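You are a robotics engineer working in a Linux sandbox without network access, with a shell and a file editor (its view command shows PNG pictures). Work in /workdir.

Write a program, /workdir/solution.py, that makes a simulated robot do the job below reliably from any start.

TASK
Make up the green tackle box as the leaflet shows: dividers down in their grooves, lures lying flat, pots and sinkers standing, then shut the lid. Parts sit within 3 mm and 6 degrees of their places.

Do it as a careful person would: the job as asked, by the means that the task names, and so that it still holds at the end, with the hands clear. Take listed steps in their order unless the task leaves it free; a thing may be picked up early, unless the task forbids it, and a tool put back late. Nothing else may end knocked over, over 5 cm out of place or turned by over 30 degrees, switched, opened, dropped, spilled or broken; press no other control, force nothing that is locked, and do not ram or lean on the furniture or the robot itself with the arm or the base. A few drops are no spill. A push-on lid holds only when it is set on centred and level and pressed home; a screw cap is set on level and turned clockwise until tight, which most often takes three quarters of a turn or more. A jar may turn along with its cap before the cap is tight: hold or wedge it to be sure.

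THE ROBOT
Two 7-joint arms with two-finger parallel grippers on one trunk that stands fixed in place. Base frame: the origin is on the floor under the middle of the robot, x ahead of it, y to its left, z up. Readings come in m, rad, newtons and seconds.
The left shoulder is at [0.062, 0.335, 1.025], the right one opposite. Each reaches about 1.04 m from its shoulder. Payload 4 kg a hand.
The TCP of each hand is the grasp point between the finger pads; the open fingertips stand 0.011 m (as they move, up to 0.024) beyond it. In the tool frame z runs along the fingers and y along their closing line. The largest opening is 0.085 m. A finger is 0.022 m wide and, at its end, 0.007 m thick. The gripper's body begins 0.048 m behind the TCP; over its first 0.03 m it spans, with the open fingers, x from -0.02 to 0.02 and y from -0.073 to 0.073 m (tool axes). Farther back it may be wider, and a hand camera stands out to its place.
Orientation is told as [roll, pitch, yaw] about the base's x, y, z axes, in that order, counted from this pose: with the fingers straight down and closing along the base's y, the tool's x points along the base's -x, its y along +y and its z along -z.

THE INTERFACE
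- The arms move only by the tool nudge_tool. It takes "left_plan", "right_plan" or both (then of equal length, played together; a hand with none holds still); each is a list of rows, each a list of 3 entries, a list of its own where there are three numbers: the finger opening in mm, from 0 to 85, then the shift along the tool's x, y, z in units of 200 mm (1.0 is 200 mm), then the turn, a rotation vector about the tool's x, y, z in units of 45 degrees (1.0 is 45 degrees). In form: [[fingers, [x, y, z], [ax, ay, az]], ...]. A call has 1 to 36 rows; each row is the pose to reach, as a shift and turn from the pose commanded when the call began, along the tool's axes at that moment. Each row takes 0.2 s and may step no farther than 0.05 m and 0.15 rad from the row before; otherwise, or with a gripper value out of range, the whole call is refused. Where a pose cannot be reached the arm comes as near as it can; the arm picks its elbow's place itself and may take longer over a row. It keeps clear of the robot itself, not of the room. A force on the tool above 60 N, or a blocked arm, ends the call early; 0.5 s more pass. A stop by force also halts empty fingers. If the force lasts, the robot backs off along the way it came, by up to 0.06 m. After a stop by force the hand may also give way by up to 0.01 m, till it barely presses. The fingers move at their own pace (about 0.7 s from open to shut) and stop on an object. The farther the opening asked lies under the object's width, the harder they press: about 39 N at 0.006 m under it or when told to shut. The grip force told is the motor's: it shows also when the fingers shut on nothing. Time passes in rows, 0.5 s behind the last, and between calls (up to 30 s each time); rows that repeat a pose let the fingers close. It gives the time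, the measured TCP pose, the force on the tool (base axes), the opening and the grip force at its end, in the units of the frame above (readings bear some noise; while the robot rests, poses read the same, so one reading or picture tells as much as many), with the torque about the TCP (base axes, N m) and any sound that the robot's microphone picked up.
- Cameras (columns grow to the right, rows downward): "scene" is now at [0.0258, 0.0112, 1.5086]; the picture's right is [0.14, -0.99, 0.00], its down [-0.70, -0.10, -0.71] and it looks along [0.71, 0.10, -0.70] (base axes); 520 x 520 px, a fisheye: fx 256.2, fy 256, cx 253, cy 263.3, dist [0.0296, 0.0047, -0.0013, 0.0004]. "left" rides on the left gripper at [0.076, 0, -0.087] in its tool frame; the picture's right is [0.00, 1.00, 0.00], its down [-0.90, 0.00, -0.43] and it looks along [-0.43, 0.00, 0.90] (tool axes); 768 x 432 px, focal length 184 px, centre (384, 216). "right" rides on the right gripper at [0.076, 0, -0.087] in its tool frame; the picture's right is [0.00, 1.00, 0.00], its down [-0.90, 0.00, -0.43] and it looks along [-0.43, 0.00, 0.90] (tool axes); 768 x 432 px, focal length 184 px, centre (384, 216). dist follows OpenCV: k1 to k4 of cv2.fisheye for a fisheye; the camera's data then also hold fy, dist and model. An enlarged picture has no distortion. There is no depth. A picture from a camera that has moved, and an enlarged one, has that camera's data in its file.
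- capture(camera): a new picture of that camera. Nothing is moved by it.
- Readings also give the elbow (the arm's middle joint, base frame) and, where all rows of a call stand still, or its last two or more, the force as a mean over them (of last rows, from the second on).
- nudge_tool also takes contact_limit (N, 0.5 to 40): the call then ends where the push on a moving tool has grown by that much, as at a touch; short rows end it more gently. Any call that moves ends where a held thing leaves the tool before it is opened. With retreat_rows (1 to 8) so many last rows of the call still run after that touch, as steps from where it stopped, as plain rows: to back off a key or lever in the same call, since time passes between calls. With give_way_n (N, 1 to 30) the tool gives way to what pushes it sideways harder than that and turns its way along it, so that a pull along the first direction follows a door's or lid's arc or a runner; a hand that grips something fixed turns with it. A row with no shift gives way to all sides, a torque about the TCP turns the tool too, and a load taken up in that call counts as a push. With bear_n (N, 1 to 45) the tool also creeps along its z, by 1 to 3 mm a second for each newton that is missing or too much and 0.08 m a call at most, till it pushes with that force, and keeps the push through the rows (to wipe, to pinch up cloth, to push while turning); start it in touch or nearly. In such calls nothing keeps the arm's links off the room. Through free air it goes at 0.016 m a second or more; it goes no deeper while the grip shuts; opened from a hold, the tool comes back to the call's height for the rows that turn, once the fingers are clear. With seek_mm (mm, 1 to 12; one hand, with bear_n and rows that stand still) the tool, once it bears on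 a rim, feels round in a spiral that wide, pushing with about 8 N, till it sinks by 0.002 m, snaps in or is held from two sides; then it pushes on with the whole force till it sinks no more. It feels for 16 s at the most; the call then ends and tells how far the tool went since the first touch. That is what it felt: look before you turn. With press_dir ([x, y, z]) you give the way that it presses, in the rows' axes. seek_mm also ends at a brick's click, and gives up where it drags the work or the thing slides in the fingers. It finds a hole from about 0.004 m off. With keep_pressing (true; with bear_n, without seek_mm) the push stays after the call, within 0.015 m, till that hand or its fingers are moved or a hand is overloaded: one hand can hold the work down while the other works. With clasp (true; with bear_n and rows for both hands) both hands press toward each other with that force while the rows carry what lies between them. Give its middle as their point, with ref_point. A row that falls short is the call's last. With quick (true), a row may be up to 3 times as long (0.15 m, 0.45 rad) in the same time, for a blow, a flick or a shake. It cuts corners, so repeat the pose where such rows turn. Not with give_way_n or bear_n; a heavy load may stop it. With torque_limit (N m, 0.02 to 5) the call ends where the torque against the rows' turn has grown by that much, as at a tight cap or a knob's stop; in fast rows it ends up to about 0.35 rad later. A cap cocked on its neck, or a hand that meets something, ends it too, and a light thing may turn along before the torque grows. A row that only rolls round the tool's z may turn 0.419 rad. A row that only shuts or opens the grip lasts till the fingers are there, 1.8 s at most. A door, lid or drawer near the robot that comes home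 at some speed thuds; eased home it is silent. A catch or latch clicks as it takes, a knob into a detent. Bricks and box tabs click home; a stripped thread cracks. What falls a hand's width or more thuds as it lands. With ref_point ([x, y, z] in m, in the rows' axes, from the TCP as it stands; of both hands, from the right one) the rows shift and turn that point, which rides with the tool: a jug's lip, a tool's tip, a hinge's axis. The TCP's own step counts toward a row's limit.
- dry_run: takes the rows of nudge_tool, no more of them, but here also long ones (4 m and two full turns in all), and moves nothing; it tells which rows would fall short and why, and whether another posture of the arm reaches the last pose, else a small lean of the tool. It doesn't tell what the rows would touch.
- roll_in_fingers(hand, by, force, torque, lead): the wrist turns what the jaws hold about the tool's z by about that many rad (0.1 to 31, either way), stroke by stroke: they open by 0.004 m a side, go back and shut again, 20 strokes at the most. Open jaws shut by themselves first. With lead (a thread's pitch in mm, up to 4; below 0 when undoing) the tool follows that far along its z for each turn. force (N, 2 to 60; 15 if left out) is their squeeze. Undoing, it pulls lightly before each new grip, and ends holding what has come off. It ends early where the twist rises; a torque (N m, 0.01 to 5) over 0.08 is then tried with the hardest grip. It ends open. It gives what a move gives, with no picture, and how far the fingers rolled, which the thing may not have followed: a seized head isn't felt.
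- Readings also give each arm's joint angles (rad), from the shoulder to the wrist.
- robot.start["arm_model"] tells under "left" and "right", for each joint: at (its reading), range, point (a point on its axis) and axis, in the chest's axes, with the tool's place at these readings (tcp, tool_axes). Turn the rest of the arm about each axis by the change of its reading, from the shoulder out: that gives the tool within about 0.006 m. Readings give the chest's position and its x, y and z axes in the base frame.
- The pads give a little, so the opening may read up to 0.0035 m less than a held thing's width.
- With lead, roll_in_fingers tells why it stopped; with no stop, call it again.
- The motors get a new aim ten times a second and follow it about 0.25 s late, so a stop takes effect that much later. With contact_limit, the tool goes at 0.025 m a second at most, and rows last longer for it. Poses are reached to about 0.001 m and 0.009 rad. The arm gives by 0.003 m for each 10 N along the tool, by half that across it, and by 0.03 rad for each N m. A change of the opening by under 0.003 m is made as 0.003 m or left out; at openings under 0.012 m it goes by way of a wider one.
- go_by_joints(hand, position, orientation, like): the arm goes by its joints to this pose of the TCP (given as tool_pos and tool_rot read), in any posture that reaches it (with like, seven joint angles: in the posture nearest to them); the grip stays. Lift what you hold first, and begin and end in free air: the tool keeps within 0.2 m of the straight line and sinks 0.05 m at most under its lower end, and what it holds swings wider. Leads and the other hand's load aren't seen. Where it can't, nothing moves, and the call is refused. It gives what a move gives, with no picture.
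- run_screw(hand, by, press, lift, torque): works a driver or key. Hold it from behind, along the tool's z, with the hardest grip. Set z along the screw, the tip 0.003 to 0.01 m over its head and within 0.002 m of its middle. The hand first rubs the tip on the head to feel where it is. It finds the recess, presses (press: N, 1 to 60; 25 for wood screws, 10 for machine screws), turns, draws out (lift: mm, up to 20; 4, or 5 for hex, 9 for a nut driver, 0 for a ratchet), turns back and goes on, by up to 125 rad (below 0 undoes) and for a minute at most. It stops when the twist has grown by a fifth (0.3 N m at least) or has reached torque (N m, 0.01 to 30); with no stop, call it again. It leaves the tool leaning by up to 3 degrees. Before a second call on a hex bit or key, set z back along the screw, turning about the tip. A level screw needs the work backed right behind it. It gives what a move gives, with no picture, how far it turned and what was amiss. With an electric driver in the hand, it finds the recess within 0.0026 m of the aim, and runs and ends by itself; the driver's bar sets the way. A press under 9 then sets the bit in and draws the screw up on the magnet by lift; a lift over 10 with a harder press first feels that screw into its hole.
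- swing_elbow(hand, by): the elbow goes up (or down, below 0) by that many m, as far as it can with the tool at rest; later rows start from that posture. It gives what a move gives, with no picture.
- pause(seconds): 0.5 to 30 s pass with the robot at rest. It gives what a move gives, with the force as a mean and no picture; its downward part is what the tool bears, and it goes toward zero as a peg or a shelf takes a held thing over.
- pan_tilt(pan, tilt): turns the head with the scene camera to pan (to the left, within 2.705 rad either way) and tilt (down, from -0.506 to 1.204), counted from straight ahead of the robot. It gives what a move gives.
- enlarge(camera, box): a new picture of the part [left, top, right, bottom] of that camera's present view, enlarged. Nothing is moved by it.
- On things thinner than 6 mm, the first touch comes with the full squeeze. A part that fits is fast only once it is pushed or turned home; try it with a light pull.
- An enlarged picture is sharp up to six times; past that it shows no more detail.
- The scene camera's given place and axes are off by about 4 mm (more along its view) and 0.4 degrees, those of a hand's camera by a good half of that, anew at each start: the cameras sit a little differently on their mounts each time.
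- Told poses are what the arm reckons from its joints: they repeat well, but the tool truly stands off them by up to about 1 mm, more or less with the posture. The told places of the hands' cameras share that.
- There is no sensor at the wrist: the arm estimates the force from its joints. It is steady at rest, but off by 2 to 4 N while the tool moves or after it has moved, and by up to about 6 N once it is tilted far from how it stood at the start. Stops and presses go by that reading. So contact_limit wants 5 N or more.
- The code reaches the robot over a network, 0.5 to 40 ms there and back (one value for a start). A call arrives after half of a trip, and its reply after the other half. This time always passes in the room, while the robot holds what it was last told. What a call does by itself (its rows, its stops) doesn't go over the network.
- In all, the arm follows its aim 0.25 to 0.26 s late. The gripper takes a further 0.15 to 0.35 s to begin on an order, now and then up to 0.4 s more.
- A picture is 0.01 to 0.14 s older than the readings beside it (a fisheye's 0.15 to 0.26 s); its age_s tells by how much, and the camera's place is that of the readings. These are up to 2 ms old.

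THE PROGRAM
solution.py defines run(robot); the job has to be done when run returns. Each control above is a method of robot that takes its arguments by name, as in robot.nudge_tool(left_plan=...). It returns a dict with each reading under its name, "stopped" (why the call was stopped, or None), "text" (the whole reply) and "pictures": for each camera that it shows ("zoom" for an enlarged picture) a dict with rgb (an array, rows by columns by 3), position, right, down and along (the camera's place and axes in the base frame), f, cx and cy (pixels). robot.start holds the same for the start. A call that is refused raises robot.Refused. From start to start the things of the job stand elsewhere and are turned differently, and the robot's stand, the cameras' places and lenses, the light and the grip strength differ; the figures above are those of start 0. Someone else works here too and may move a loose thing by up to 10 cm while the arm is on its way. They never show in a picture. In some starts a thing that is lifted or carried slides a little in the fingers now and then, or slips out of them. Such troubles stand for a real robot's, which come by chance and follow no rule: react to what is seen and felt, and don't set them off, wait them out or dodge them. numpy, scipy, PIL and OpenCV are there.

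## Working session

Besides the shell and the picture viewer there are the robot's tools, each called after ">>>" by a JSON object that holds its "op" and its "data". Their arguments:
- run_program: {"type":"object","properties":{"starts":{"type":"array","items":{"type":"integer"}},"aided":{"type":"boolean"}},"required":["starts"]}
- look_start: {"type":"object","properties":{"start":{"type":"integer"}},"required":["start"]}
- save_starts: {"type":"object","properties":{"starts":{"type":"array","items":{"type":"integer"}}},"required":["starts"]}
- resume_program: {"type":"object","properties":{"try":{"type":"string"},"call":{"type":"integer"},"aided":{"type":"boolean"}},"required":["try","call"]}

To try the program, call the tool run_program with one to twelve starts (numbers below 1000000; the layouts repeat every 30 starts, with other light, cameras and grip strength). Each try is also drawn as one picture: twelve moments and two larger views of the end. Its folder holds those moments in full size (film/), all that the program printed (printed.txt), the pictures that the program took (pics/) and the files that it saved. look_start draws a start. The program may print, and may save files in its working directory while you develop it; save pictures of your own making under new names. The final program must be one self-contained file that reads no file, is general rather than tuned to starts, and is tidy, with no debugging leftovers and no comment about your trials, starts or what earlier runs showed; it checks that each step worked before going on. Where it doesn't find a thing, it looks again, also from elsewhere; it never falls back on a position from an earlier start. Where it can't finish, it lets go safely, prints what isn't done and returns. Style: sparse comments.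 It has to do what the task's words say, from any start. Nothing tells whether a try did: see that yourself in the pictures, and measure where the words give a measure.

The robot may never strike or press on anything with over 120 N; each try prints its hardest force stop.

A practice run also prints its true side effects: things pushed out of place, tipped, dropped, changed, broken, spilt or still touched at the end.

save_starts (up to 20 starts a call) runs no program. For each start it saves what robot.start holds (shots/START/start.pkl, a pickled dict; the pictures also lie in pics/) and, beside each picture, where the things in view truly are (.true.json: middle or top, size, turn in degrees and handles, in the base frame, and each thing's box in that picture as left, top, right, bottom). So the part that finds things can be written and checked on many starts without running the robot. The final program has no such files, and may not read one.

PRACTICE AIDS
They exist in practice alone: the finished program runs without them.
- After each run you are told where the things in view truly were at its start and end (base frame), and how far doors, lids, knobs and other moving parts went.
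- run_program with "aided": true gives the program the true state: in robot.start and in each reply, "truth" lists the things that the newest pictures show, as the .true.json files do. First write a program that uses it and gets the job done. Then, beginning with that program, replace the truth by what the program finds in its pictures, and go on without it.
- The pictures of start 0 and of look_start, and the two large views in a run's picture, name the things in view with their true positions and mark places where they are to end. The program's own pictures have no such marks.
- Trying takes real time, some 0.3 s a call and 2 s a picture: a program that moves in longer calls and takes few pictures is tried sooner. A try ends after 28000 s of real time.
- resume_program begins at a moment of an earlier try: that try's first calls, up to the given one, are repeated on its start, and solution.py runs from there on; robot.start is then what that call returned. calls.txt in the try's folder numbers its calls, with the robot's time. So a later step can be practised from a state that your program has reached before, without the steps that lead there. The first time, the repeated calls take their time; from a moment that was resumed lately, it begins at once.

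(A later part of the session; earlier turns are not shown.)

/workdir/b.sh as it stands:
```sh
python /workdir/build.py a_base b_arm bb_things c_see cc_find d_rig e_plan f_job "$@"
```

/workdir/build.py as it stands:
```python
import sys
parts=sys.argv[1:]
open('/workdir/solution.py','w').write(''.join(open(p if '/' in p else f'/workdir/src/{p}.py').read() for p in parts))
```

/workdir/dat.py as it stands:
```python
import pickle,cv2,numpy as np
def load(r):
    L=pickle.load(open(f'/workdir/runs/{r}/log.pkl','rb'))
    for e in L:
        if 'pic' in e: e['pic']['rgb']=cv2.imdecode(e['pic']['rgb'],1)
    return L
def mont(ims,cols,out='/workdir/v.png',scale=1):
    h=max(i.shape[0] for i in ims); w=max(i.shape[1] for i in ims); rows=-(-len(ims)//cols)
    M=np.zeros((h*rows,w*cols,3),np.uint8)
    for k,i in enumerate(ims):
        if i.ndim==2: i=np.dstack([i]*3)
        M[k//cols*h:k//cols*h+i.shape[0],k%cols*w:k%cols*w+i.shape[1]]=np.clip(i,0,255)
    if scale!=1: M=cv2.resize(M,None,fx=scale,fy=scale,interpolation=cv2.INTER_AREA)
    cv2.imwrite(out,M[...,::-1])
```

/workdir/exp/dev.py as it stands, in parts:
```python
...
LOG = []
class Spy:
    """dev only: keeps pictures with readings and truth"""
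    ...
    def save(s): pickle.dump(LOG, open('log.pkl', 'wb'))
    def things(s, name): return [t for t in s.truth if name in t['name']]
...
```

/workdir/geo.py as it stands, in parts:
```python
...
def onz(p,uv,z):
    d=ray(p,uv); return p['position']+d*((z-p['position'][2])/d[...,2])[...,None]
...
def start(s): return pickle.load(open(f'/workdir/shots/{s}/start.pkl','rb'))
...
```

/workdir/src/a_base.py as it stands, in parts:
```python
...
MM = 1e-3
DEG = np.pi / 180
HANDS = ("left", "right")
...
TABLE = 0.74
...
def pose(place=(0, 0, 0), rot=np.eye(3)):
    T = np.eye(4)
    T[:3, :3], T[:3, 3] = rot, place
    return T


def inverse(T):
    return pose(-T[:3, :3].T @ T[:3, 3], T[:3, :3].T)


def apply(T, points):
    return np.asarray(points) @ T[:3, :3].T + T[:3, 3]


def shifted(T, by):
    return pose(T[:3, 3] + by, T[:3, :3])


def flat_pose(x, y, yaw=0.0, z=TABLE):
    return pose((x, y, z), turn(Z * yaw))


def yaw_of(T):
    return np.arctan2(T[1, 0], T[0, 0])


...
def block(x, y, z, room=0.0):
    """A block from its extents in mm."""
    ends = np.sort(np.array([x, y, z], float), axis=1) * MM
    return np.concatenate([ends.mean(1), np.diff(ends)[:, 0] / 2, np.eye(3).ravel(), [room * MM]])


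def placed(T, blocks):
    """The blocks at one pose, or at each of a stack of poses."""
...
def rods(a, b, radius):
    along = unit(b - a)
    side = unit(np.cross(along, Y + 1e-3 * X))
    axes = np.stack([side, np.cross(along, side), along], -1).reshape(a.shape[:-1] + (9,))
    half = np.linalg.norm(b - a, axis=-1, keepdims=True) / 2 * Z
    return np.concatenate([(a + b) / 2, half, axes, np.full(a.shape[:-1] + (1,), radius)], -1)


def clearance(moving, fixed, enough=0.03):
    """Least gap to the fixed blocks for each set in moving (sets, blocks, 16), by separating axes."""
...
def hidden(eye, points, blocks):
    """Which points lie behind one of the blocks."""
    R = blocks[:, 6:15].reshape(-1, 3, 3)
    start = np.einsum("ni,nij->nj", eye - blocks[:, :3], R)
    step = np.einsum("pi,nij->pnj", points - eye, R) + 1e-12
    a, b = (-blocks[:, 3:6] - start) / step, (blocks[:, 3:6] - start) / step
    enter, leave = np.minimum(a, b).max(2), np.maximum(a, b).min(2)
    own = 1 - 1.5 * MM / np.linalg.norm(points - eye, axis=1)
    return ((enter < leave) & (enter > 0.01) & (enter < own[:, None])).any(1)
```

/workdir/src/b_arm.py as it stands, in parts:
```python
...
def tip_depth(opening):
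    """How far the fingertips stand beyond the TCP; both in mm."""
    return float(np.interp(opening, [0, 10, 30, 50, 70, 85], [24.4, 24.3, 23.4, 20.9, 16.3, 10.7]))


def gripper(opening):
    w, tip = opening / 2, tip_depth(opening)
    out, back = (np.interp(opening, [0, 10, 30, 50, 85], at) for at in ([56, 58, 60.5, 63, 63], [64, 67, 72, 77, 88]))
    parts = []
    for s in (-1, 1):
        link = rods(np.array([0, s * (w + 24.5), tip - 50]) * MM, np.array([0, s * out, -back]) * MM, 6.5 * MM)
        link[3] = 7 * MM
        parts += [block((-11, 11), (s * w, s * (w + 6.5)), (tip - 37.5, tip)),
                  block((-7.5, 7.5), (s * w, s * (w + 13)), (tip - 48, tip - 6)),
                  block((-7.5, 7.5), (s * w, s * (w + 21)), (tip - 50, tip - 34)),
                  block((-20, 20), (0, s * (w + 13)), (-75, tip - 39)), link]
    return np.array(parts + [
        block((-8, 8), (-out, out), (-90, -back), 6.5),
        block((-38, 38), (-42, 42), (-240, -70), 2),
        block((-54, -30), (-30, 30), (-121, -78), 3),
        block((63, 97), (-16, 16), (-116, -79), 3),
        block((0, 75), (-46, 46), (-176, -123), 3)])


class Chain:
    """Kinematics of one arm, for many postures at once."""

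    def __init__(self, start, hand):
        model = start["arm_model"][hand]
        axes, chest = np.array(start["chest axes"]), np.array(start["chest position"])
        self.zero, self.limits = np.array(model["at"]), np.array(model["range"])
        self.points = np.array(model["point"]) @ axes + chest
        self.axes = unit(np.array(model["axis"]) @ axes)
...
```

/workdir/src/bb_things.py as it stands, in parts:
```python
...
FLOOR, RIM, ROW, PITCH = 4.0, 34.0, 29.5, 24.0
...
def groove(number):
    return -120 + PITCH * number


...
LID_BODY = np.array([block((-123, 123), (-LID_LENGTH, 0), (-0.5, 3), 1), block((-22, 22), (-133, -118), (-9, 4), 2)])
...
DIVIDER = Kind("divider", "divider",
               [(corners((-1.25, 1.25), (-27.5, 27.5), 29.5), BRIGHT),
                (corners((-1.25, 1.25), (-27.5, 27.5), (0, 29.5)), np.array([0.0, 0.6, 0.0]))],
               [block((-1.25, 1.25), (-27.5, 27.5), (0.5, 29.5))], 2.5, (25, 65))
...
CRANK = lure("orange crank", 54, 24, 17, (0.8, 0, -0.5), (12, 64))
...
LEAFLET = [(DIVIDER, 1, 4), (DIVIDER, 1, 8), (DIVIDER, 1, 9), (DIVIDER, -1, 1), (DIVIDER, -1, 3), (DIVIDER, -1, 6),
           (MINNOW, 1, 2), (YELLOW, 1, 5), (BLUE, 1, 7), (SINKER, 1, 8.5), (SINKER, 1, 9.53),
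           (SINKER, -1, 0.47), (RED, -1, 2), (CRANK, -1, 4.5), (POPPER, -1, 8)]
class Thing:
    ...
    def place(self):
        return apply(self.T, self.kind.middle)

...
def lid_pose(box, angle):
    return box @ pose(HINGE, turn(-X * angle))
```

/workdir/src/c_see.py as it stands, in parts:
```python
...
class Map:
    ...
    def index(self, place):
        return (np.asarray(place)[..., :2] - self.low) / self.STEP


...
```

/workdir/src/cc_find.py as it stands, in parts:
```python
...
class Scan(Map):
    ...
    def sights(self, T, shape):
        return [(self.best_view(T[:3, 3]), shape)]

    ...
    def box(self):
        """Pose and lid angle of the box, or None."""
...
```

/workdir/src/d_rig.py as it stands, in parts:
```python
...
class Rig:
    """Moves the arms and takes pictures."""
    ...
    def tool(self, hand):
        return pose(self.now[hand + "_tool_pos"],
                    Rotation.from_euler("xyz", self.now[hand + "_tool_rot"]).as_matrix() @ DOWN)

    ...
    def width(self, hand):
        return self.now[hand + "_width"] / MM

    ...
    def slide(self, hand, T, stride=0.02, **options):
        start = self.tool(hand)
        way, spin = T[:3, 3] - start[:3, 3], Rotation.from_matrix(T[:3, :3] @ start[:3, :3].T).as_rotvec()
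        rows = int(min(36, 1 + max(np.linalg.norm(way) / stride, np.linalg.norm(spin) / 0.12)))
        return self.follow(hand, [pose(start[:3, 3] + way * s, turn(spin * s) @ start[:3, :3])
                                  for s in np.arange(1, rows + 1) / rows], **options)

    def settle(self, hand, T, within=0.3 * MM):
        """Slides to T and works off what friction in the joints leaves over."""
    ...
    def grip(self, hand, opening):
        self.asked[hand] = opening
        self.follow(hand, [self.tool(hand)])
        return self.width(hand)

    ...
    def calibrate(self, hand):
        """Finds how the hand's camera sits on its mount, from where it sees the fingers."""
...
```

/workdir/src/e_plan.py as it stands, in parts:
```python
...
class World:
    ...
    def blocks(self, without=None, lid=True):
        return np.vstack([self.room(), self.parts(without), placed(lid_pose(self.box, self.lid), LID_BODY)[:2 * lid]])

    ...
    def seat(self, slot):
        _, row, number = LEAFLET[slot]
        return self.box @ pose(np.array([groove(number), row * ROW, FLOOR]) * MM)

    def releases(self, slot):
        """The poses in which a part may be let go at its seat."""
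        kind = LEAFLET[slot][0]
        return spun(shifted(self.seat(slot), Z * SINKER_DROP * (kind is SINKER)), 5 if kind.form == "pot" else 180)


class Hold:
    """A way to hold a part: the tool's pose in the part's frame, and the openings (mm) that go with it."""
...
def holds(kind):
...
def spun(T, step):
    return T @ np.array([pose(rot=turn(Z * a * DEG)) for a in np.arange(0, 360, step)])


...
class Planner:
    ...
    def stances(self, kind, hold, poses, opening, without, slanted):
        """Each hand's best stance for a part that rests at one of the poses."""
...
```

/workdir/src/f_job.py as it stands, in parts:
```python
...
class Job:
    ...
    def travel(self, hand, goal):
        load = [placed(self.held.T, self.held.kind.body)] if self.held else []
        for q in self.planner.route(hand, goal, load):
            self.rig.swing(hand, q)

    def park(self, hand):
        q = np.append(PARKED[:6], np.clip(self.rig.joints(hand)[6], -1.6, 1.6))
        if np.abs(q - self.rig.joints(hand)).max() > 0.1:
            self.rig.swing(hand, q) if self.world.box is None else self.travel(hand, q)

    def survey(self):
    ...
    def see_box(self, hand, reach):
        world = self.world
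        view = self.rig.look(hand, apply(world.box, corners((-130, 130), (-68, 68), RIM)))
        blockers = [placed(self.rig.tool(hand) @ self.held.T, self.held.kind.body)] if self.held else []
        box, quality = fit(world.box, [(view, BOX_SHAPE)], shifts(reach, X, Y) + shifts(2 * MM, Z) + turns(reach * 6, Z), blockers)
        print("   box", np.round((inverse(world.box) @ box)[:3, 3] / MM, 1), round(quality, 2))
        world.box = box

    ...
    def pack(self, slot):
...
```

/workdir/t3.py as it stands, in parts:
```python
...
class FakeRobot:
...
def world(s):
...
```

View /workdir/runs/015_start9/film.png

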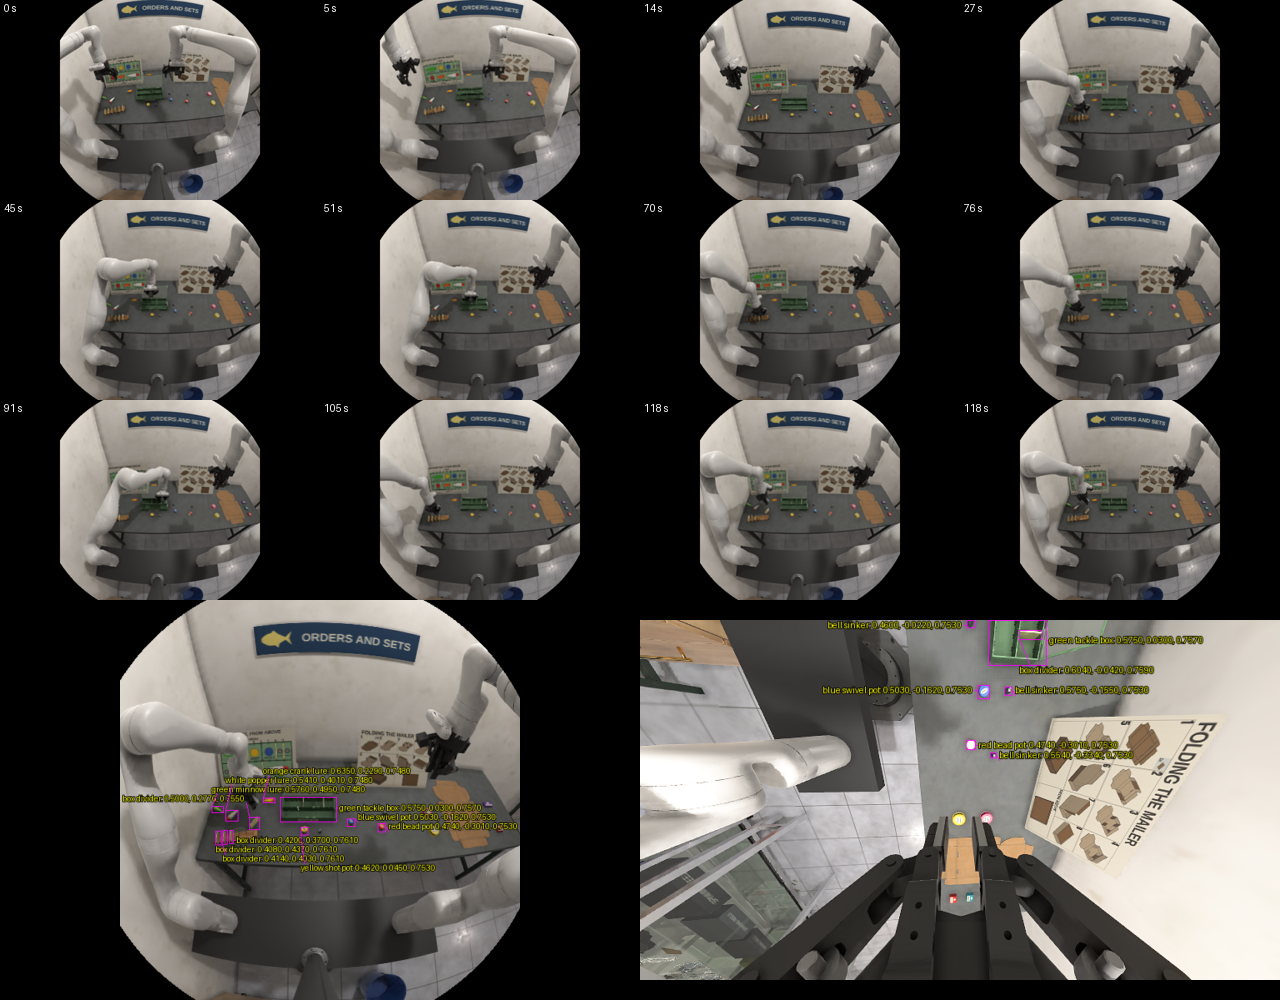

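```bash
cd /workdir && cat > exp/x.py <<'E'

def report(robot, job):
    robot.capture(camera='scene'); tr=robot.truth
    t=robot.things('tackle')[0]; B=flat_pose(*t['centre'][:2],t['yaw']*DEG)
    B=job.world.box.copy(); B[:3,3]=[*t['centre'][:2],TABLE]
    out=[]
    for u in tr:
        p=apply(inverse(B),u['centre'])/MM
        if 'tackle' in u['name']: continue
        e=min([(p[:2]-[groove(n),r*ROW] for k,r,n in LEAFLET if k.name in u['name'])][0],key=np.linalg.norm)
        out.append(f"{u['name'].split()[1][:5]} {e[0]:.0f},{e[1]:.0f},z{p[2]:.0f},t{u['tilt']}"+(f",y{(u['yaw']-t['yaw']+90)%180-90:.0f}" if 'lure' in u['name'] else ''))
    print('END',' | '.join(out))
def run(robot):
    robot=Spy(robot); job=Job(robot); rig=job.rig
    import traceback
    try:
        for hand in HANDS: job.park(hand); rig.calibrate(hand)
        job.survey()
        for slot in range(len(LEAFLET)):
            try: job.pack(slot)
            except (Trouble,TypeError,IndexError) as e:
                print('TROUBLE',slot,repr(e)[:80],[(rig.tool(h)[:3,3]).round(3) for h in HANDS]); job.held=None
                for h in HANDS:
                    if rig.tool(h)[2,3]<0.82: rig.grip(h,rig.width(h)+4); rig.slide(h,shifted(rig.tool(h),0.07*Z))
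        for hand in HANDS: job.park(hand)
        report(robot,job)
    except Exception:
        print(traceback.format_exc())
    robot.save()
E
sh b.sh exp/dev.py exp/x.py
```

```text
(no output)
```

>>> {"op": "run_program", "data": {"starts": [14], "aided": true}}

```text
start 14: the program ran to its end; ended at 483 s after 409 calls; force stops 0; side effects: none; picture: runs/016_start14/film.png
truly, at the start (base frame, m): green tackle box middle [0.54, 0.082, 0.757], turned -88.0 degrees; box divider middle [0.409, 0.446, 0.761], turned -100.0 degrees; box divider middle [0.403, 0.412, 0.761], turned -100.0 degrees; box divider middle [0.397, 0.379, 0.761], turned -100.0 degrees; box divider middle [0.392, 0.345, 0.761], turned -100.0 degrees; box divider middle [0.386, 0.312, 0.761], turned -100.0 degrees; box divider middle [0.38, 0.278, 0.761], turned -100.0 degrees; green minnow lure middle [0.547, 0.412, 0.748], turned -94.0 degrees; white popper lure middle [0.582, 0.277, 0.748], turned -40.0 degrees; orange crank lure middle [0.644, 0.449, 0.748], turned 114.0 degrees; yellow shot pot middle [0.681, 0.084, 0.753], turned -87.0 degrees; blue swivel pot middle [0.358, -0.085, 0.753], turned 47.0 degrees; red bead pot middle [0.429, -0.109, 0.753], turned 65.0 degrees; bell sinker middle [0.344, -0.221, 0.753], turned -138.0 degrees; bell sinker middle [0.431, 0.112, 0.753], turned 139.0 degrees; bell sinker middle [0.639, -0.117, 0.753], turned -139.0 degrees
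truly, at the end (base frame, m): green tackle box middle [0.539, 0.082, 0.757], turned -89.0 degrees; box divider middle [0.568, 0.107, 0.759], turned 92.0 degrees; box divider middle [0.57, 0.011, 0.759], turned 92.0 degrees; box divider middle [0.571, -0.013, 0.759], turned 91.0 degrees; box divider middle [0.507, 0.177, 0.759], turned -88.0 degrees; box divider middle [0.508, 0.129, 0.759], turned -88.0 degrees; box divider middle [0.511, 0.057, 0.759], turned -88.0 degrees; green minnow lure middle [0.564, 0.156, 0.751], turned 92.0 degrees; white popper lure middle [0.512, 0.011, 0.752], turned 91.0 degrees; orange crank lure middle [0.51, 0.093, 0.752], turned 93.0 degrees; yellow shot pot middle [0.681, 0.084, 0.753], turned -87.0 degrees; blue swivel pot middle [0.57, 0.034, 0.757], turned 52.0 degrees; red bead pot middle [0.508, 0.154, 0.757], turned 60.0 degrees; bell sinker middle [0.346, -0.213, 0.753], turned -144.0 degrees; bell sinker middle [0.438, 0.109, 0.753], turned 143.0 degrees; bell sinker middle [0.639, -0.117, 0.753], turned -139.0 degrees
 -0.1 -0.1] 0.67
   held [-3.1  0.1 -2.4] [ 0.  1. -0.] 0.72
   box [-0.1  0.1 -0.1] 0.72
   down [-0.1  0.4 -0. ] None [-2.4, -2.6, -0.9] 7.3
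   open 18.5
   see sinker 0.0
   seen [0. 0. 0.]
10 sinker left 45 4.6 box
   see sinker 0.0
   see sinker 0.0
   grip 8.1 0.1
   box [0.4 0.1 0.1] 0.56
   held [-2.6 -0.2 -2.1] [-0.   0.8 -0. ] 0.61
   box [-0.1 -0.2 -0. ] 0.65
   down [0.  0.1 1. ] None [-2.7, -1.7, 1.8] 8.1
   open 17.6
   see sinker 0.0
   seen [0. 0. 0.]
11 sinker right 45 4.6 box
   see sinker 0.0
   see sinker 0.26
   grip 12.9 17.1
   [315 363s] stopped in row 4 (right hand): the held thing left the tool; the commanded pose is now the measured one
   box [-0.5 -0.7 -0. ] 0.55
   held [-2.7  0.1 -2.1] [-0.   0.9  0. ] 0.6
   box [-0.3  0.1  0.2] 0.64
   down [-0.3 -0.   0.2] None [-2.8, -2.0, 3.6] 7.6
   open 17.6
   see sinker 0.0
   seen [0. 0. 0.]
12 red bead pot left 0 2.3 box
   see red bead pot 0.8
   see red bead pot 0.67
   grip 28.0 18.4
   box [0.3 0.5 0.3] 0.76
   held [-2.   0.3  2.8] [ 0.  -0.5 -0. ] 0.81
   box [-0.1  0.2 -0.1] 0.75
   [351 408s] stopped in row 5 (left hand): the force on the tool changed by as much as was asked; the commanded pose now lies on the row's line, as far along as the tool got
   down [ 0.2 -0.2  0.5] stopped in row 5 (left hand): the force on the tool changed by as much as was asked; the commanded pose now lies on the row's line, as far along as the tool got [0.8, -1.4, -0.1] 28.0
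   open 30.0
   see red bead pot 0.74
   seen [-0.6 -0.5  0. ]
13 orange crank left 0 2.1 box
   see orange crank 0.69
   see orange crank 0.65
   grip 24.1 18.7
   box [-0.  -0.1  0.5] 0.72
   held [-0.1 -0.8  4.1] [-0.  -0.7 -0. ] 0.6
   box [ 0.1  0.1 -0.1] 0.71
   down [0.  0.8 0.2] None [0.6, -0.3, -0.9] 24.099999999999998
   open 24.099999999999998
   see orange crank 0.61
   seen [-0.1 -0.3  0. ]
14 white popper left 0 2.4 box
   see white popper 0.78
   see white popper 0.78
   grip 21.6 18.4
   box [-0.2 -0.5 -0.6] 0.69
   held [-0.9 -0.2 -0.7] [ 0. -4.  0.] 0.75
   box [ 0.1  0.1 -0. ] 0.66
   down [0.4 0.1 0.5] None [-1.0, -0.6, 1.2] 21.6
   open 23.5
   see white popper 0.73
   seen [-0.9  0.5  0. ]
END divid -0,0,z19,t0 | divid -0,-0,z19,t0 | divid -0,0,z19,t0 | divid 0,-0,z19,t0 | divid 0,-0,z19,t0 | divid 0,1,z19,t0 | minno -1,-3,z11,t25,y1 | poppe -2,1,z12,t3,y0 | crank 0,1,z12,t3,y2 | shot 1,113,z13,t0 | swive 1,0,z17,t0 | bead -1,0,z17,t0 | sinke 182,-230,z13,t0 | sinke 79,-71,z13,t0 | sinke 93,66,z13,t0
```

```bash
cd /workdir && grep -v "^   box" runs/016_start14/printed.txt | cut -c1-150 | head -90
```

```text
0 divider left 0 1.6 box
   see divider 0.8
   see divider 0.82
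   grip 2.5 23.7
   held [ 0.3 -0.4 -3.8] [ 0.  -2.2  0. ] 0.77
   down [-0.2  0.3  0.2] None [0.0, -1.2, 1.8] 2.5
   open 10.1
   see divider 0.89
   seen [ 0.3 -0.1  0. ]
1 divider left 0 1.6 box
   see divider 0.86
   see divider 0.85
   grip 2.5 23.2
   held [ 0.4  0.  -3.9] [ 0.  -2.2 -0. ] 0.77
   down [0.2 0.  0.7] None [-0.1, -0.8, 2.6] 2.5
   open 10.1
   see divider 0.84
   seen [0.4 3.  0. ]
2 divider left 0 2.0 box
   see divider 0.88
   see divider 0.81
   grip 2.5 23.3
   held [ 0.6  0.2 -4.6] [ 0.  -2.2  0. ] 0.78
   down [-0.3 -0.4  0.1] None [0.2, -0.4, 1.6] 2.5
   open 10.1
   see divider 0.89
   seen [-0.5 -0.5  0. ]
3 divider left 0 1.6 box
   see divider 0.88
   see divider 0.82
   grip 2.5 23.1
   held [ 0.4 -0.4 -1.3] [ 0.  -2.2  0. ] 0.73
   [123 152s] stopped in row 5 (left hand): the force on the tool changed by as much as was asked; the commanded pose now lies on the row's line, as f
   down [-0.1 -0.3  4.6] stopped in row 5 (left hand): the force on the tool changed by as much as was asked; the commanded pose now lies on the row's
   open 10.1
   see divider 0.89
   seen [-0.5 -0.1  0. ]
4 divider left 0 1.3 box
   see divider 0.87
   see divider 0.84
   grip 2.5 22.8
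   held [ 0.5  0.1 -1.3] [ 0.  -2.1  0. ] 0.74
   [154 180s] stopped in row 5 (left hand): the force on the tool changed by as much as was asked; the commanded pose now lies on the row's line, as f
   down [-0.1  0.4  4.8] stopped in row 5 (left hand): the force on the tool changed by as much as was asked; the commanded pose now lies on the row's
   open 10.1
   see divider 0.87
   seen [ 0.1 -0.4  0. ]
5 divider left 0 1.3 box
   see divider 0.87
   see divider 0.84
   grip 2.5 23.0
   held [ 2.5  0.1 -3.2] [-0.   1.2  0. ] 0.72
   down [-0.6 -0.2  0.4] None [0.5, -1.9, 0.3] 2.5
   open 10.1
   see divider 0.88
   seen [0.1 0.1 0. ]
6 green minnow left 0 2.0 box
   see green minnow 0.8
   see green minnow 0.74
   grip 19.6 18.6
   held [-0.7 -0.4 -1. ] [-0. -3. -0.] 0.67
   down [ 0.1 -0.1  0.5] None [0.2, -1.4, 0.1] 19.599999999999998
   open 21.6
   see green minnow 0.67
   seen [-2.5  1.   0. ]
TROUBLE 7 TypeError('cannot unpack non-iterable NoneType object') [array([0.567, 0.168, 0.842]), array([ 0.4  , -0.329,  1.175])]
8 blue swivel pot left 0 2.7 box
   see blue swivel pot 0.75
   see blue swivel pot 0.63
   grip 27.7 18.9
   held [-1.8  0.3  1.7] [ 0. -1. -0.] 0.77
   down [-0.9 -0.2  0.7] None [1.0, -0.1, 1.9] 27.7
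   open 29.7
   see blue swivel pot 0.76
   seen [ 0.  -0.1  0. ]
9 sinker left 45 4.8 box
   see sinker 0.0
   see sinker 0.17
   grip 7.6 0.1
   held [-3.1  0.1 -2.4] [ 0.  1. -0.] 0.72
   down [-0.1  0.4 -0. ] None [-2.4, -2.6, -0.9] 7.3
   open 18.5
   see sinker 0.0
   seen [0. 0. 0.]
10 sinker left 45 4.6 box
   see sinker 0.0
   see sinker 0.0
   grip 8.1 0.1
   held [-2.6 -0.2 -2.1] [-0.   0.8 -0. ] 0.61
   down [0.  0.1 1. ] None [-2.7, -1.7, 1.8] 8.1
```

```bash
cd /workdir && cat > t6.py <<'E'
from t0 import *
L=load(sys.argv[1]); sel=[(i,e) for i,e in enumerate(L) if sys.argv[2] in e['tag'] and e['cam']!='scene']
a,b=int(sys.argv[3]),int(sys.argv[4])
ims=[]
for i,e in sel[a:b]:
    im=e['pic']['rgb'].copy(); cv2.putText(im,f"{i} {e['by'][1]}",(5,25),0,0.8,(255,255,0),2); ims.append(im)
mont(ims,3,scale=0.62)
E
python t6.py 016_start14 sinker 0 18
```

```text
(no output)
```

View /workdir/v.png

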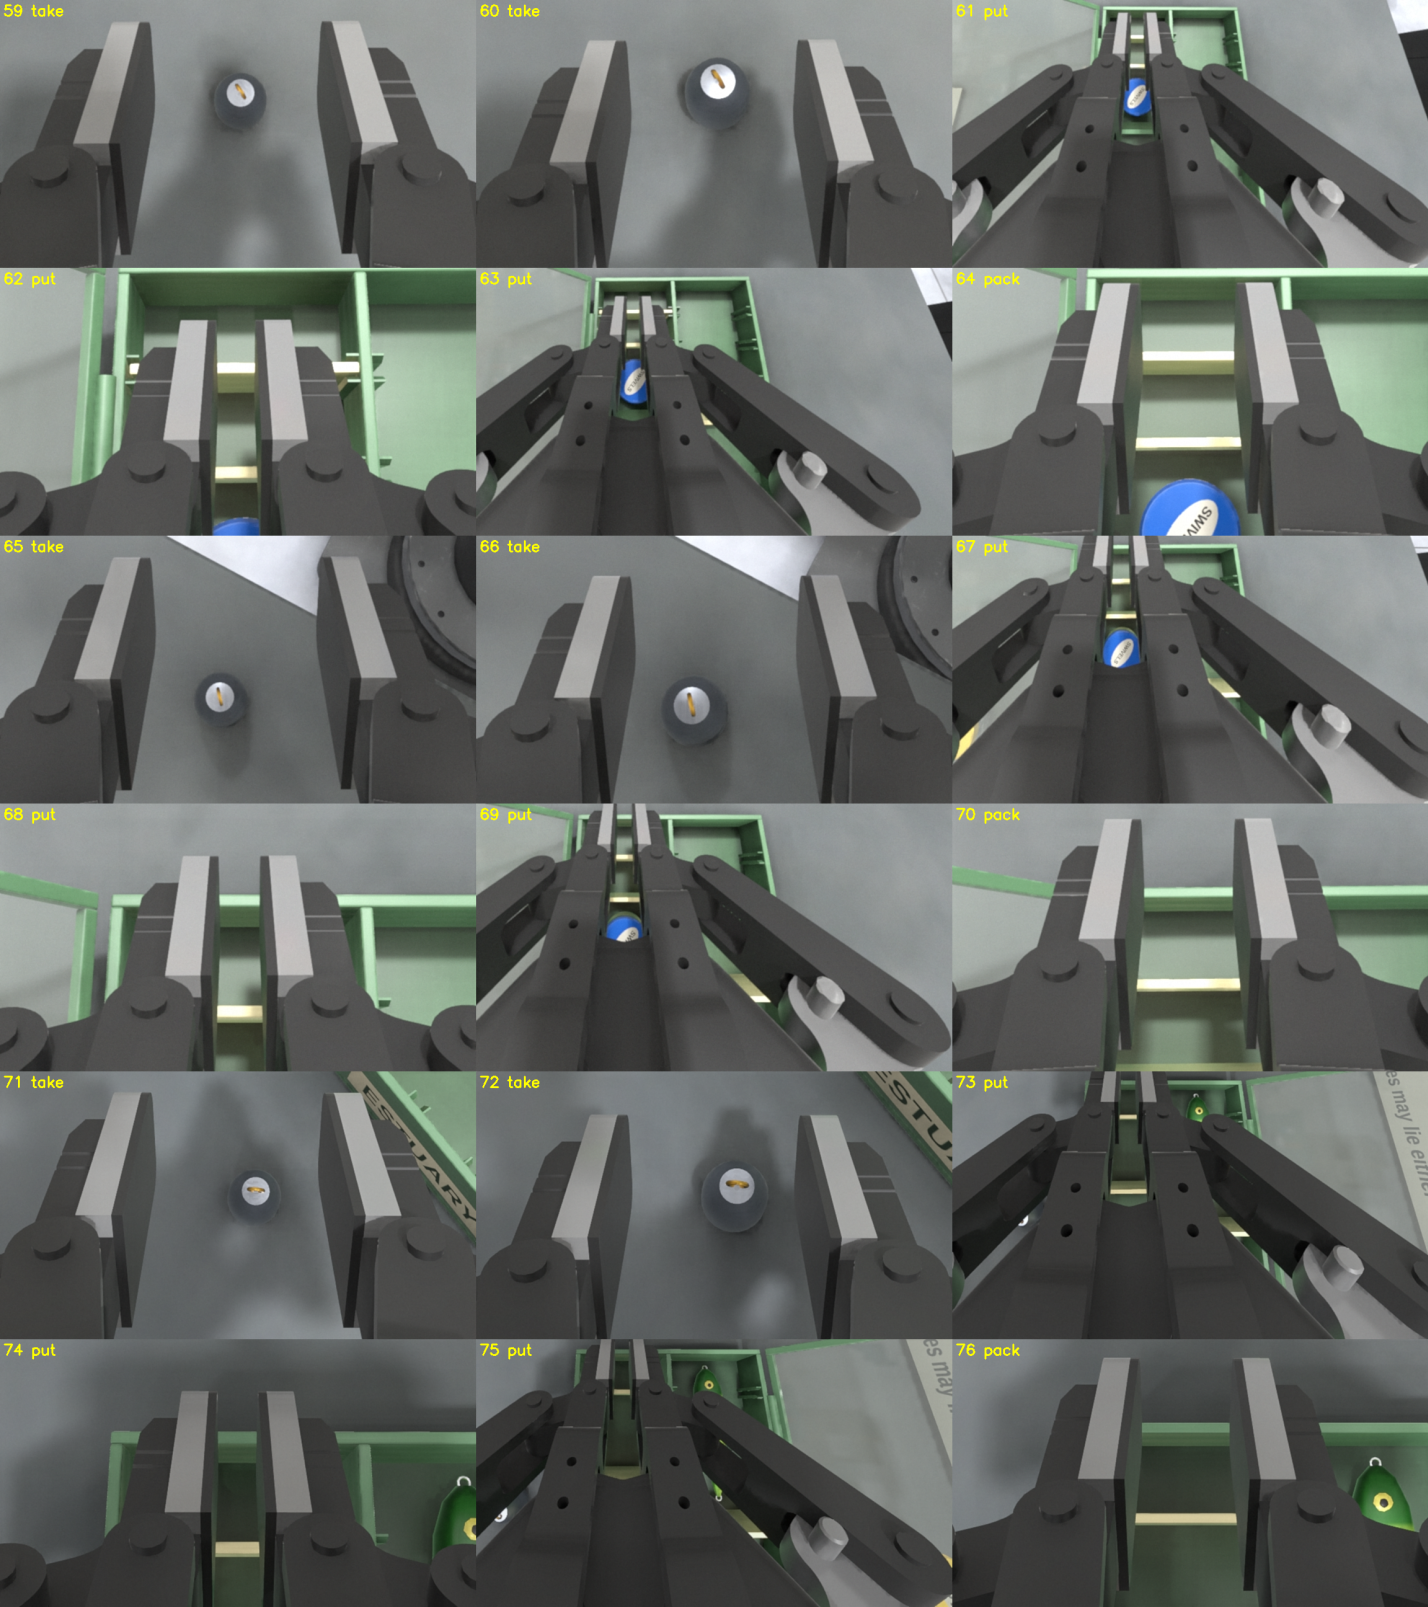

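```bash
cd /workdir && grep -A1 "stopped in row 5" runs/016_start14/printed.txt | grep down | sed 's/stopped.*got//' ; python - <<'E'
p='src/b_arm.py'; s=open(p).read()
a=s.index("def gripper(opening)"); b=s.index("class Chain")
s=s[:a]+'''def gripper(opening):
    w, tip = opening / 2, tip_depth(opening)
    out, back = (np.interp(opening, [0, 10, 30, 50, 85], at) for at in ([56, 58, 60.5, 63, 63], [64, 67, 72, 77, 88]))
    parts = []
    for s in (-1, 1):
        outer, inner = rods(np.array([[0, s * (w + 24.5), tip - 50], [0, s * (w + 7), tip - 44]]) * MM,
                            np.array([[0, s * out, -back], [0, s * 13.2, -78]]) * MM, 6.2 * MM)
        outer[3], inner[3] = 7.5 * MM, 13.5 * MM
        parts += [block((-11, 11), (s * w, s * (w + 6.5)), (tip - 37.5, tip)),
                  block((-7.5, 7.5), (s * w, s * (w + 13)), (tip - 48, tip - 6)),
                  block((-7.5, 7.5), (s * w, s * (w + 21)), (tip - 50, tip - 34)), outer, inner]
    return np.array(parts + [
        block((-8, 8), (-out, out), (-90, -back), 6.5),
        block((-38, 38), (-42, 42), (-240, -85), 2),
        block((-20, 20), (-42, 42), (-85, -68), 2),
        block((-54, -30), (-30, 30), (-121, -78), 3),
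        block((63, 97), (-16, 16), (-116, -79), 3),
        block((0, 75), (-46, 46), (-176, -123), 3)])


'''+s[b:]
open(p,'w').write(s)
p='src/a_base.py'; s=open(p).read()
s=s.replace('''    a, b = (-blocks[:, 3:6] - start) / step, (blocks[:, 3:6] - start) / step
''','''    half = blocks[:, 3:6] + blocks[:, 15:]
    a, b = (-half - start) / step, (half - start) / step
''')
open(p,'w').write(s)
p='exp/dev.py'; s=open(p).read()
s+='''
_fit=fit
def fit(T, sights, moves, blockers=()):
    r=_fit(T, sights, moves, blockers)
    if LOG and LOG[-1]['cam']!='scene' and len(sights)==1:
        LOG[-1].setdefault('fits',[]).append(dict(T0=T,T=r[0],q=r[1],camera=sights[0][0].camera,moves=moves,blockers=blockers,shape=sights[0][1]))
    return r
'''
open(p,'w').write(s)
E
python t6.py 016_start14 divider 0 12
```

```text
   down [-0.1 -0.3  4.6]  [-0.6, -1.4, 0.3] 2.5
   down [-0.1  0.4  4.8]  [-0.4, -0.7, -0.4] 2.5
   down [ 0.2 -0.2  0.5]  [0.8, -1.4, -0.1] 28.0
```

View /workdir/v.png

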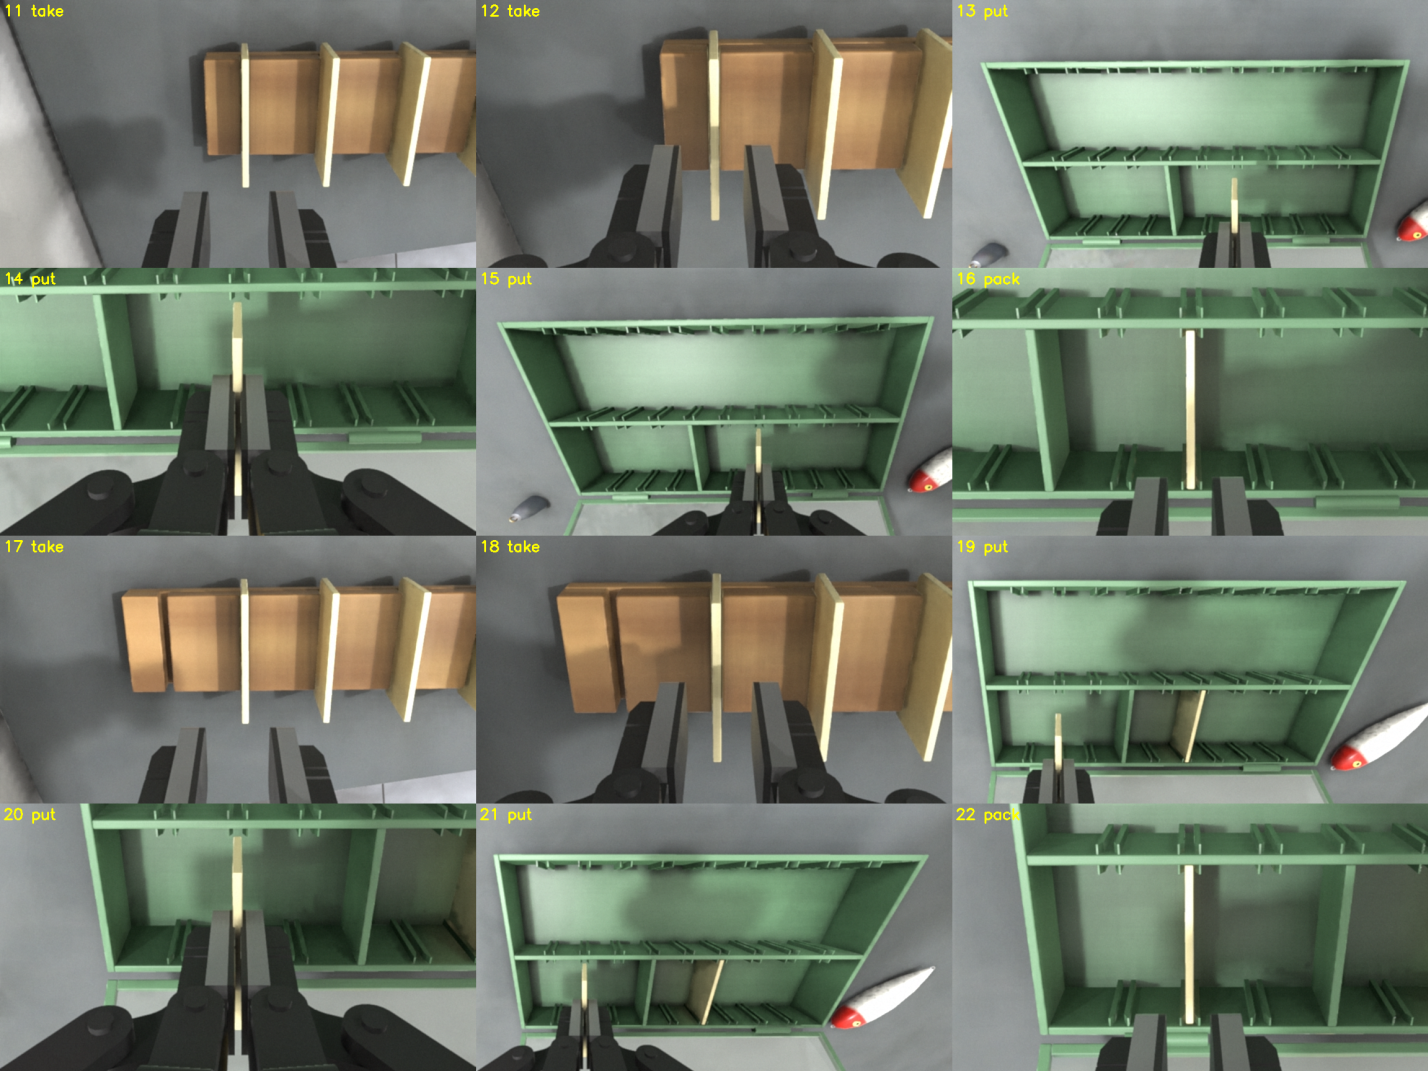

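```bash
cd /workdir && cat > t5.py <<'E'
from t3 import *
def why(s,name,slot,near=None):
    rig=Rig(FakeRobot(geo.start(s))); w=world(s); P=Planner(rig,w)
    for k in range(6 if slot>5 else 0): w.packed[k]=inverse(w.box)@w.seat(k)
    c=[t for t in w.loose if name in t.kind.name]; th=min(c,key=lambda t:np.linalg.norm(apply(inverse(w.box),t.place)[:2]-[0,0.1])); kind=th.kind
    if slot>5: w.loose=[t for t in w.loose if t.kind is not DIVIDER]
    print('==',s,name,th.place.round(3),'in box',(apply(inverse(w.box),th.place)/MM).round(),'yaw',round(yaw_of(th.T)/DEG),'seat',w.seat(slot)[:2,3].round(3),round(yaw_of(w.box)/DEG),'front',round(w.front,3),[c[:2,3].round(3) for c in w.cards])
    for h in holds(kind):
        poses=spun(th.T,15 if kind.round else 180 if kind is DIVIDER else 360)
        a=P.stances(kind,h,poses,h.wide,th,True); b=P.stances(kind,h,w.releases(slot),h.loose,th,False)
        g=placed(poses@h.tool,gripper(h.wide)); f=lambda B:(clearance(g,B)/MM)
        lid,parts,room=f(placed(lid_pose(w.box,w.lid),LID_BODY)),f(w.parts(th)),f(w.room()); k=np.minimum(np.minimum(lid,parts),room*20).argmax()
        print(h.pitch,'pick',{x[0]:round(v.price,1) for x,v in a.items()},'put',{x[0]:round(v.price,1) for x,v in b.items()},'gap',lid[k].round(1),parts[k].round(1),room[k].round(1))
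for a in sys.argv[1:]:
    s,n,k=a.split(','); why(int(s),n,int(k))
E
python t5.py 14,yellow,7 6,sinker,11 25,divider,4 2,white,14 23,green,6 4,orange,13 19,white,14 | sed 's/np.float64//g'
```

```text
== 14 yellow [0.681 0.084 0.753] in box [  3. 141.  13.] yaw -87 seat [0.569 0.083] -88 front 0.274 []
0 pick {} put {'l': (2.8), 'r': (2.8)} gap -25.1 30.0 21.1
12 pick {} put {} gap -20.8 30.0 19.0
-12 pick {} put {} gap -20.8 30.0 19.0
25 pick {} put {} gap -2.0 30.0 18.0
-25 pick {} put {} gap -14.5 30.0 18.0
40 pick {} put {} gap 2.0 30.0 16.1
-40 pick {} put {} gap 9.9 30.0 16.1
== 6 sinker [ 0.491 -0.15   0.751] in box [-34. 105.  11.] yaw 30 seat [ 0.548 -0.007] -173 front 0.204 [array([ 0.631, -0.472]), array([0.617, 0.12 ])]
45 pick {} put {'l': (2.3), 'r': (2.4)} gap -4.7 22.0 14.2
0 pick {} put {'l': (2.8), 'r': (2.8)} gap -31.1 27.2 9.0
25 pick {} put {} gap -23.7 26.4 6.8
-25 pick {} put {} gap -23.7 26.4 6.8
45 pick {} put {} gap -3.8 22.0 8.7
-42 pick {} put {} gap -11.9 26.3 8.2
== 25 divider [0.299 0.267 0.761] in box [-105.  134.   21.] yaw -105 seat [0.309 0.094] -16 front 0.21 [array([ 0.638, -0.436]), array([0.637, 0.244])]
0 pick {} put {'l': (0.6), 'r': (0.4)} gap -27.2 6.9 22.9
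12 pick {} put {'l': (0.7), 'r': (0.7)} gap -24.1 5.7 21.7
-12 pick {} put {'l': (0.5), 'r': (0.4)} gap -24.1 5.7 4.5
25 pick {} put {'l': (0.8), 'r': (1.0)} gap -13.3 5.0 0.3
-25 pick {} put {'l': (0.5), 'r': (1.2)} gap -37.7 5.0 21.0
40 pick {} put {'l': (1.0), 'r': (1.0)} gap -51.1 4.8 20.8
-40 pick {} put {'l': (0.6), 'r': (0.8)} gap -51.1 4.8 20.8
== 2 white [0.668 0.398 0.748] in box [203. 301.   8.] yaw -78 seat [0.733 0.048] 32 front 0.402 [array([0.83 , 0.189]), array([ 0.834, -0.48 ])]
0 pick {'l': (1.2)} put {} gap 30.0 30.0 3.0
0 pick {'l': (0.0)} put {} gap 30.0 30.0 6.4
12 pick {'l': (0.3)} put {} gap 30.0 30.0 4.6
12 pick {} put {} gap 30.0 30.0 4.6
-12 pick {} put {} gap 30.0 30.0 -20.5
-12 pick {'l': (-0.0)} put {} gap 30.0 30.0 4.6
25 pick {'l': (0.1)} put {} gap 30.0 30.0 4.1
25 pick {} put {} gap 30.0 30.0 -43.8
-25 pick {} put {} gap 30.0 30.0 -52.0
-25 pick {'l': (0.1)} put {} gap 27.7 30.0 4.1
40 pick {'l': (0.9)} put {} gap 17.0 30.0 5.1
40 pick {} put {} gap 30.0 30.0 -93.5
-40 pick {} put {} gap 30.0 30.0 -93.5
-40 pick {} put {} gap -0.2 30.0 5.1
== 23 green [0.236 0.253 0.748] in box [-283. -157.    8.] yaw -88 seat [0.468 0.093] -76 front 0.202 [array([ 0.631, -0.484]), array([0.598, 0.101])]
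0 pick {} put {'l': (1.9), 'r': (1.9)} gap 30.0 20.5 -2.1
0 pick {} put {'l': (1.9), 'r': (1.9)} gap 30.0 20.5 -2.1
12 pick {} put {'l': (2.2), 'r': (2.0)} gap 30.0 20.6 -1.5
12 pick {} put {'l': (2.1), 'r': (2.0)} gap 30.0 20.3 -2.8
-12 pick {} put {'l': (1.9), 'r': (1.9)} gap 30.0 20.3 -2.8
-12 pick {} put {'l': (1.9), 'r': (2.1)} gap 30.0 20.6 -1.5
25 pick {} put {'l': (2.3), 'r': (2.1)} gap 30.0 20.3 -0.8
25 pick {} put {'l': (2.3), 'r': (2.0)} gap 30.0 20.2 -3.5
-25 pick {} put {'l': (1.9), 'r': (2.0)} gap 30.0 20.2 -3.5
-25 pick {} put {'l': (1.9), 'r': (2.0)} gap 30.0 20.3 -0.8
40 pick {} put {} gap 30.0 17.3 -0.1
40 pick {} put {} gap 30.0 21.1 -4.3
-40 pick {} put {} gap 30.0 21.1 -4.3
-40 pick {} put {} gap 30.0 17.3 -0.1
== 4 orange [0.525 0.023 0.748] in box [ 34. 141.   8.] yaw 113 seat [0.349 0.011] -71 front 0.248 [array([ 0.676, -0.484]), array([0.671, 0.192])]
0 pick {} put {'l': (1.9), 'r': (1.9)} gap -39.4 30.0 6.5
0 pick {} put {'l': (1.9), 'r': (1.9)} gap -39.4 30.0 6.5
12 pick {} put {} gap -48.0 30.0 4.8
12 pick {} put {} gap -42.6 30.0 4.8
-12 pick {} put {} gap -42.6 30.0 4.8
-12 pick {} put {} gap -48.0 30.0 4.8
25 pick {} put {} gap -46.3 30.0 4.3
25 pick {} put {} gap -40.6 30.0 4.3
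-25 pick {} put {} gap -40.6 30.0 4.3
-25 pick {} put {} gap -46.3 30.0 4.3
40 pick {} put {} gap -49.7 27.4 5.3
40 pick {} put {} gap -36.4 30.0 5.3
-40 pick {} put {} gap -36.4 20.3 5.3
-40 pick {} put {} gap -55.4 27.4 5.3
== 19 white [ 0.822 -0.04   0.748] in box [  28. -181.    8.] yaw 83 seat [0.684 0.038] 77 front 0.41 [array([ 0.851, -0.482]), array([0.781, 0.259])]
0 pick {} put {'l': (2.4), 'r': (4.2)} gap 30.0 30.0 6.4
0 pick {} put {'l': (2.5), 'r': (4.4)} gap 30.0 30.0 -25.3
12 pick {} put {} gap 30.0 30.0 -13.4
12 pick {} put {} gap 30.0 30.0 -10.2
-12 pick {} put {} gap 30.0 30.0 4.6
-12 pick {} put {} gap 30.0 30.0 -39.2
25 pick {} put {} gap 30.0 30.0 -38.9
25 pick {} put {} gap 30.0 30.0 4.1
-25 pick {} put {} gap 30.0 30.0 4.1
-25 pick {} put {} gap 30.0 30.0 -53.0
40 pick {} put {} gap 30.0 30.0 -64.1
40 pick {} put {} gap 30.0 27.6 5.1
-40 pick {} put {} gap 30.0 -1.8 5.1
-40 pick {} put {} gap 30.0 30.0 -70.8
```

```bash
cd /workdir && cat >> exp/dev.py <<'E'

_print=print; _out=open('log.txt','w')
def print(*a): _print(*a,file=_out,flush=True)
E
cat > exp/hull.py <<'E'

def run(robot):
    robot=Spy(robot); job=Job(robot); rig=job.rig; w=job.world; h='left'
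    import traceback
    try:
        for hand in HANDS: job.park(hand); rig.calibrate(hand)
        job.survey()
        hold=Hold(CRANK,0,(0,0,4.5)); st=job.planner.stances(CRANK,hold,spun(w.seat(13),180),20,None,False)[h]
        job.travel(h,st.q); rig.grip(h,18); job.see_box(h,14*MM)
        R=(inverse(w.box)@st.T@hold.tool)[:3,:3]
        def at(x,z): return w.box@pose(np.array([x,-ROW,z+24])*MM,R)
        for x in (-12,-10.5,-9,0):
            rig.grip(h,18); rig.slide(h,at(x,45)); job.see_box(h,3*MM); rig.settle(h,at(x,40))
            for z in (24,18,13,8):
                rig.grip(h,16); rig.settle(h,at(x,z),0.5*MM)
                out=[round(rig.grip(h,o),1) for o in (26,34)]
                print(x,z,out,rig.now[h+'_grip_force'],rig.now[h+'_force'])
            rig.grip(h,16); rig.slide(h,at(x,45))
        rig.slide(h,at(0,100))
    except Exception:
        print(traceback.format_exc())
    robot.save()
E
sh b.sh exp/dev.py exp/hull.py
python - <<'E'
from t0 import *
st=geo.start(0); p=st['pictures']['scene']
for z in (0.86,0.89):
    print(z,geo.onz(p,np.array([[120,391],[250,420],[330,428],[460,431],[92,463]]),z).round(3).tolist())
E
```

```text
0.86 [[0.147, 0.387, 0.86], [0.147, 0.035, 0.86], [0.143, -0.16, 0.86], [0.109, -0.547, 0.86], [-0.064, 0.396, 0.86]]
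0.89 [[0.141, 0.37, 0.89], [0.142, 0.034, 0.89], [0.137, -0.152, 0.89], [0.105, -0.521, 0.89], [-0.06, 0.378, 0.89]]
```

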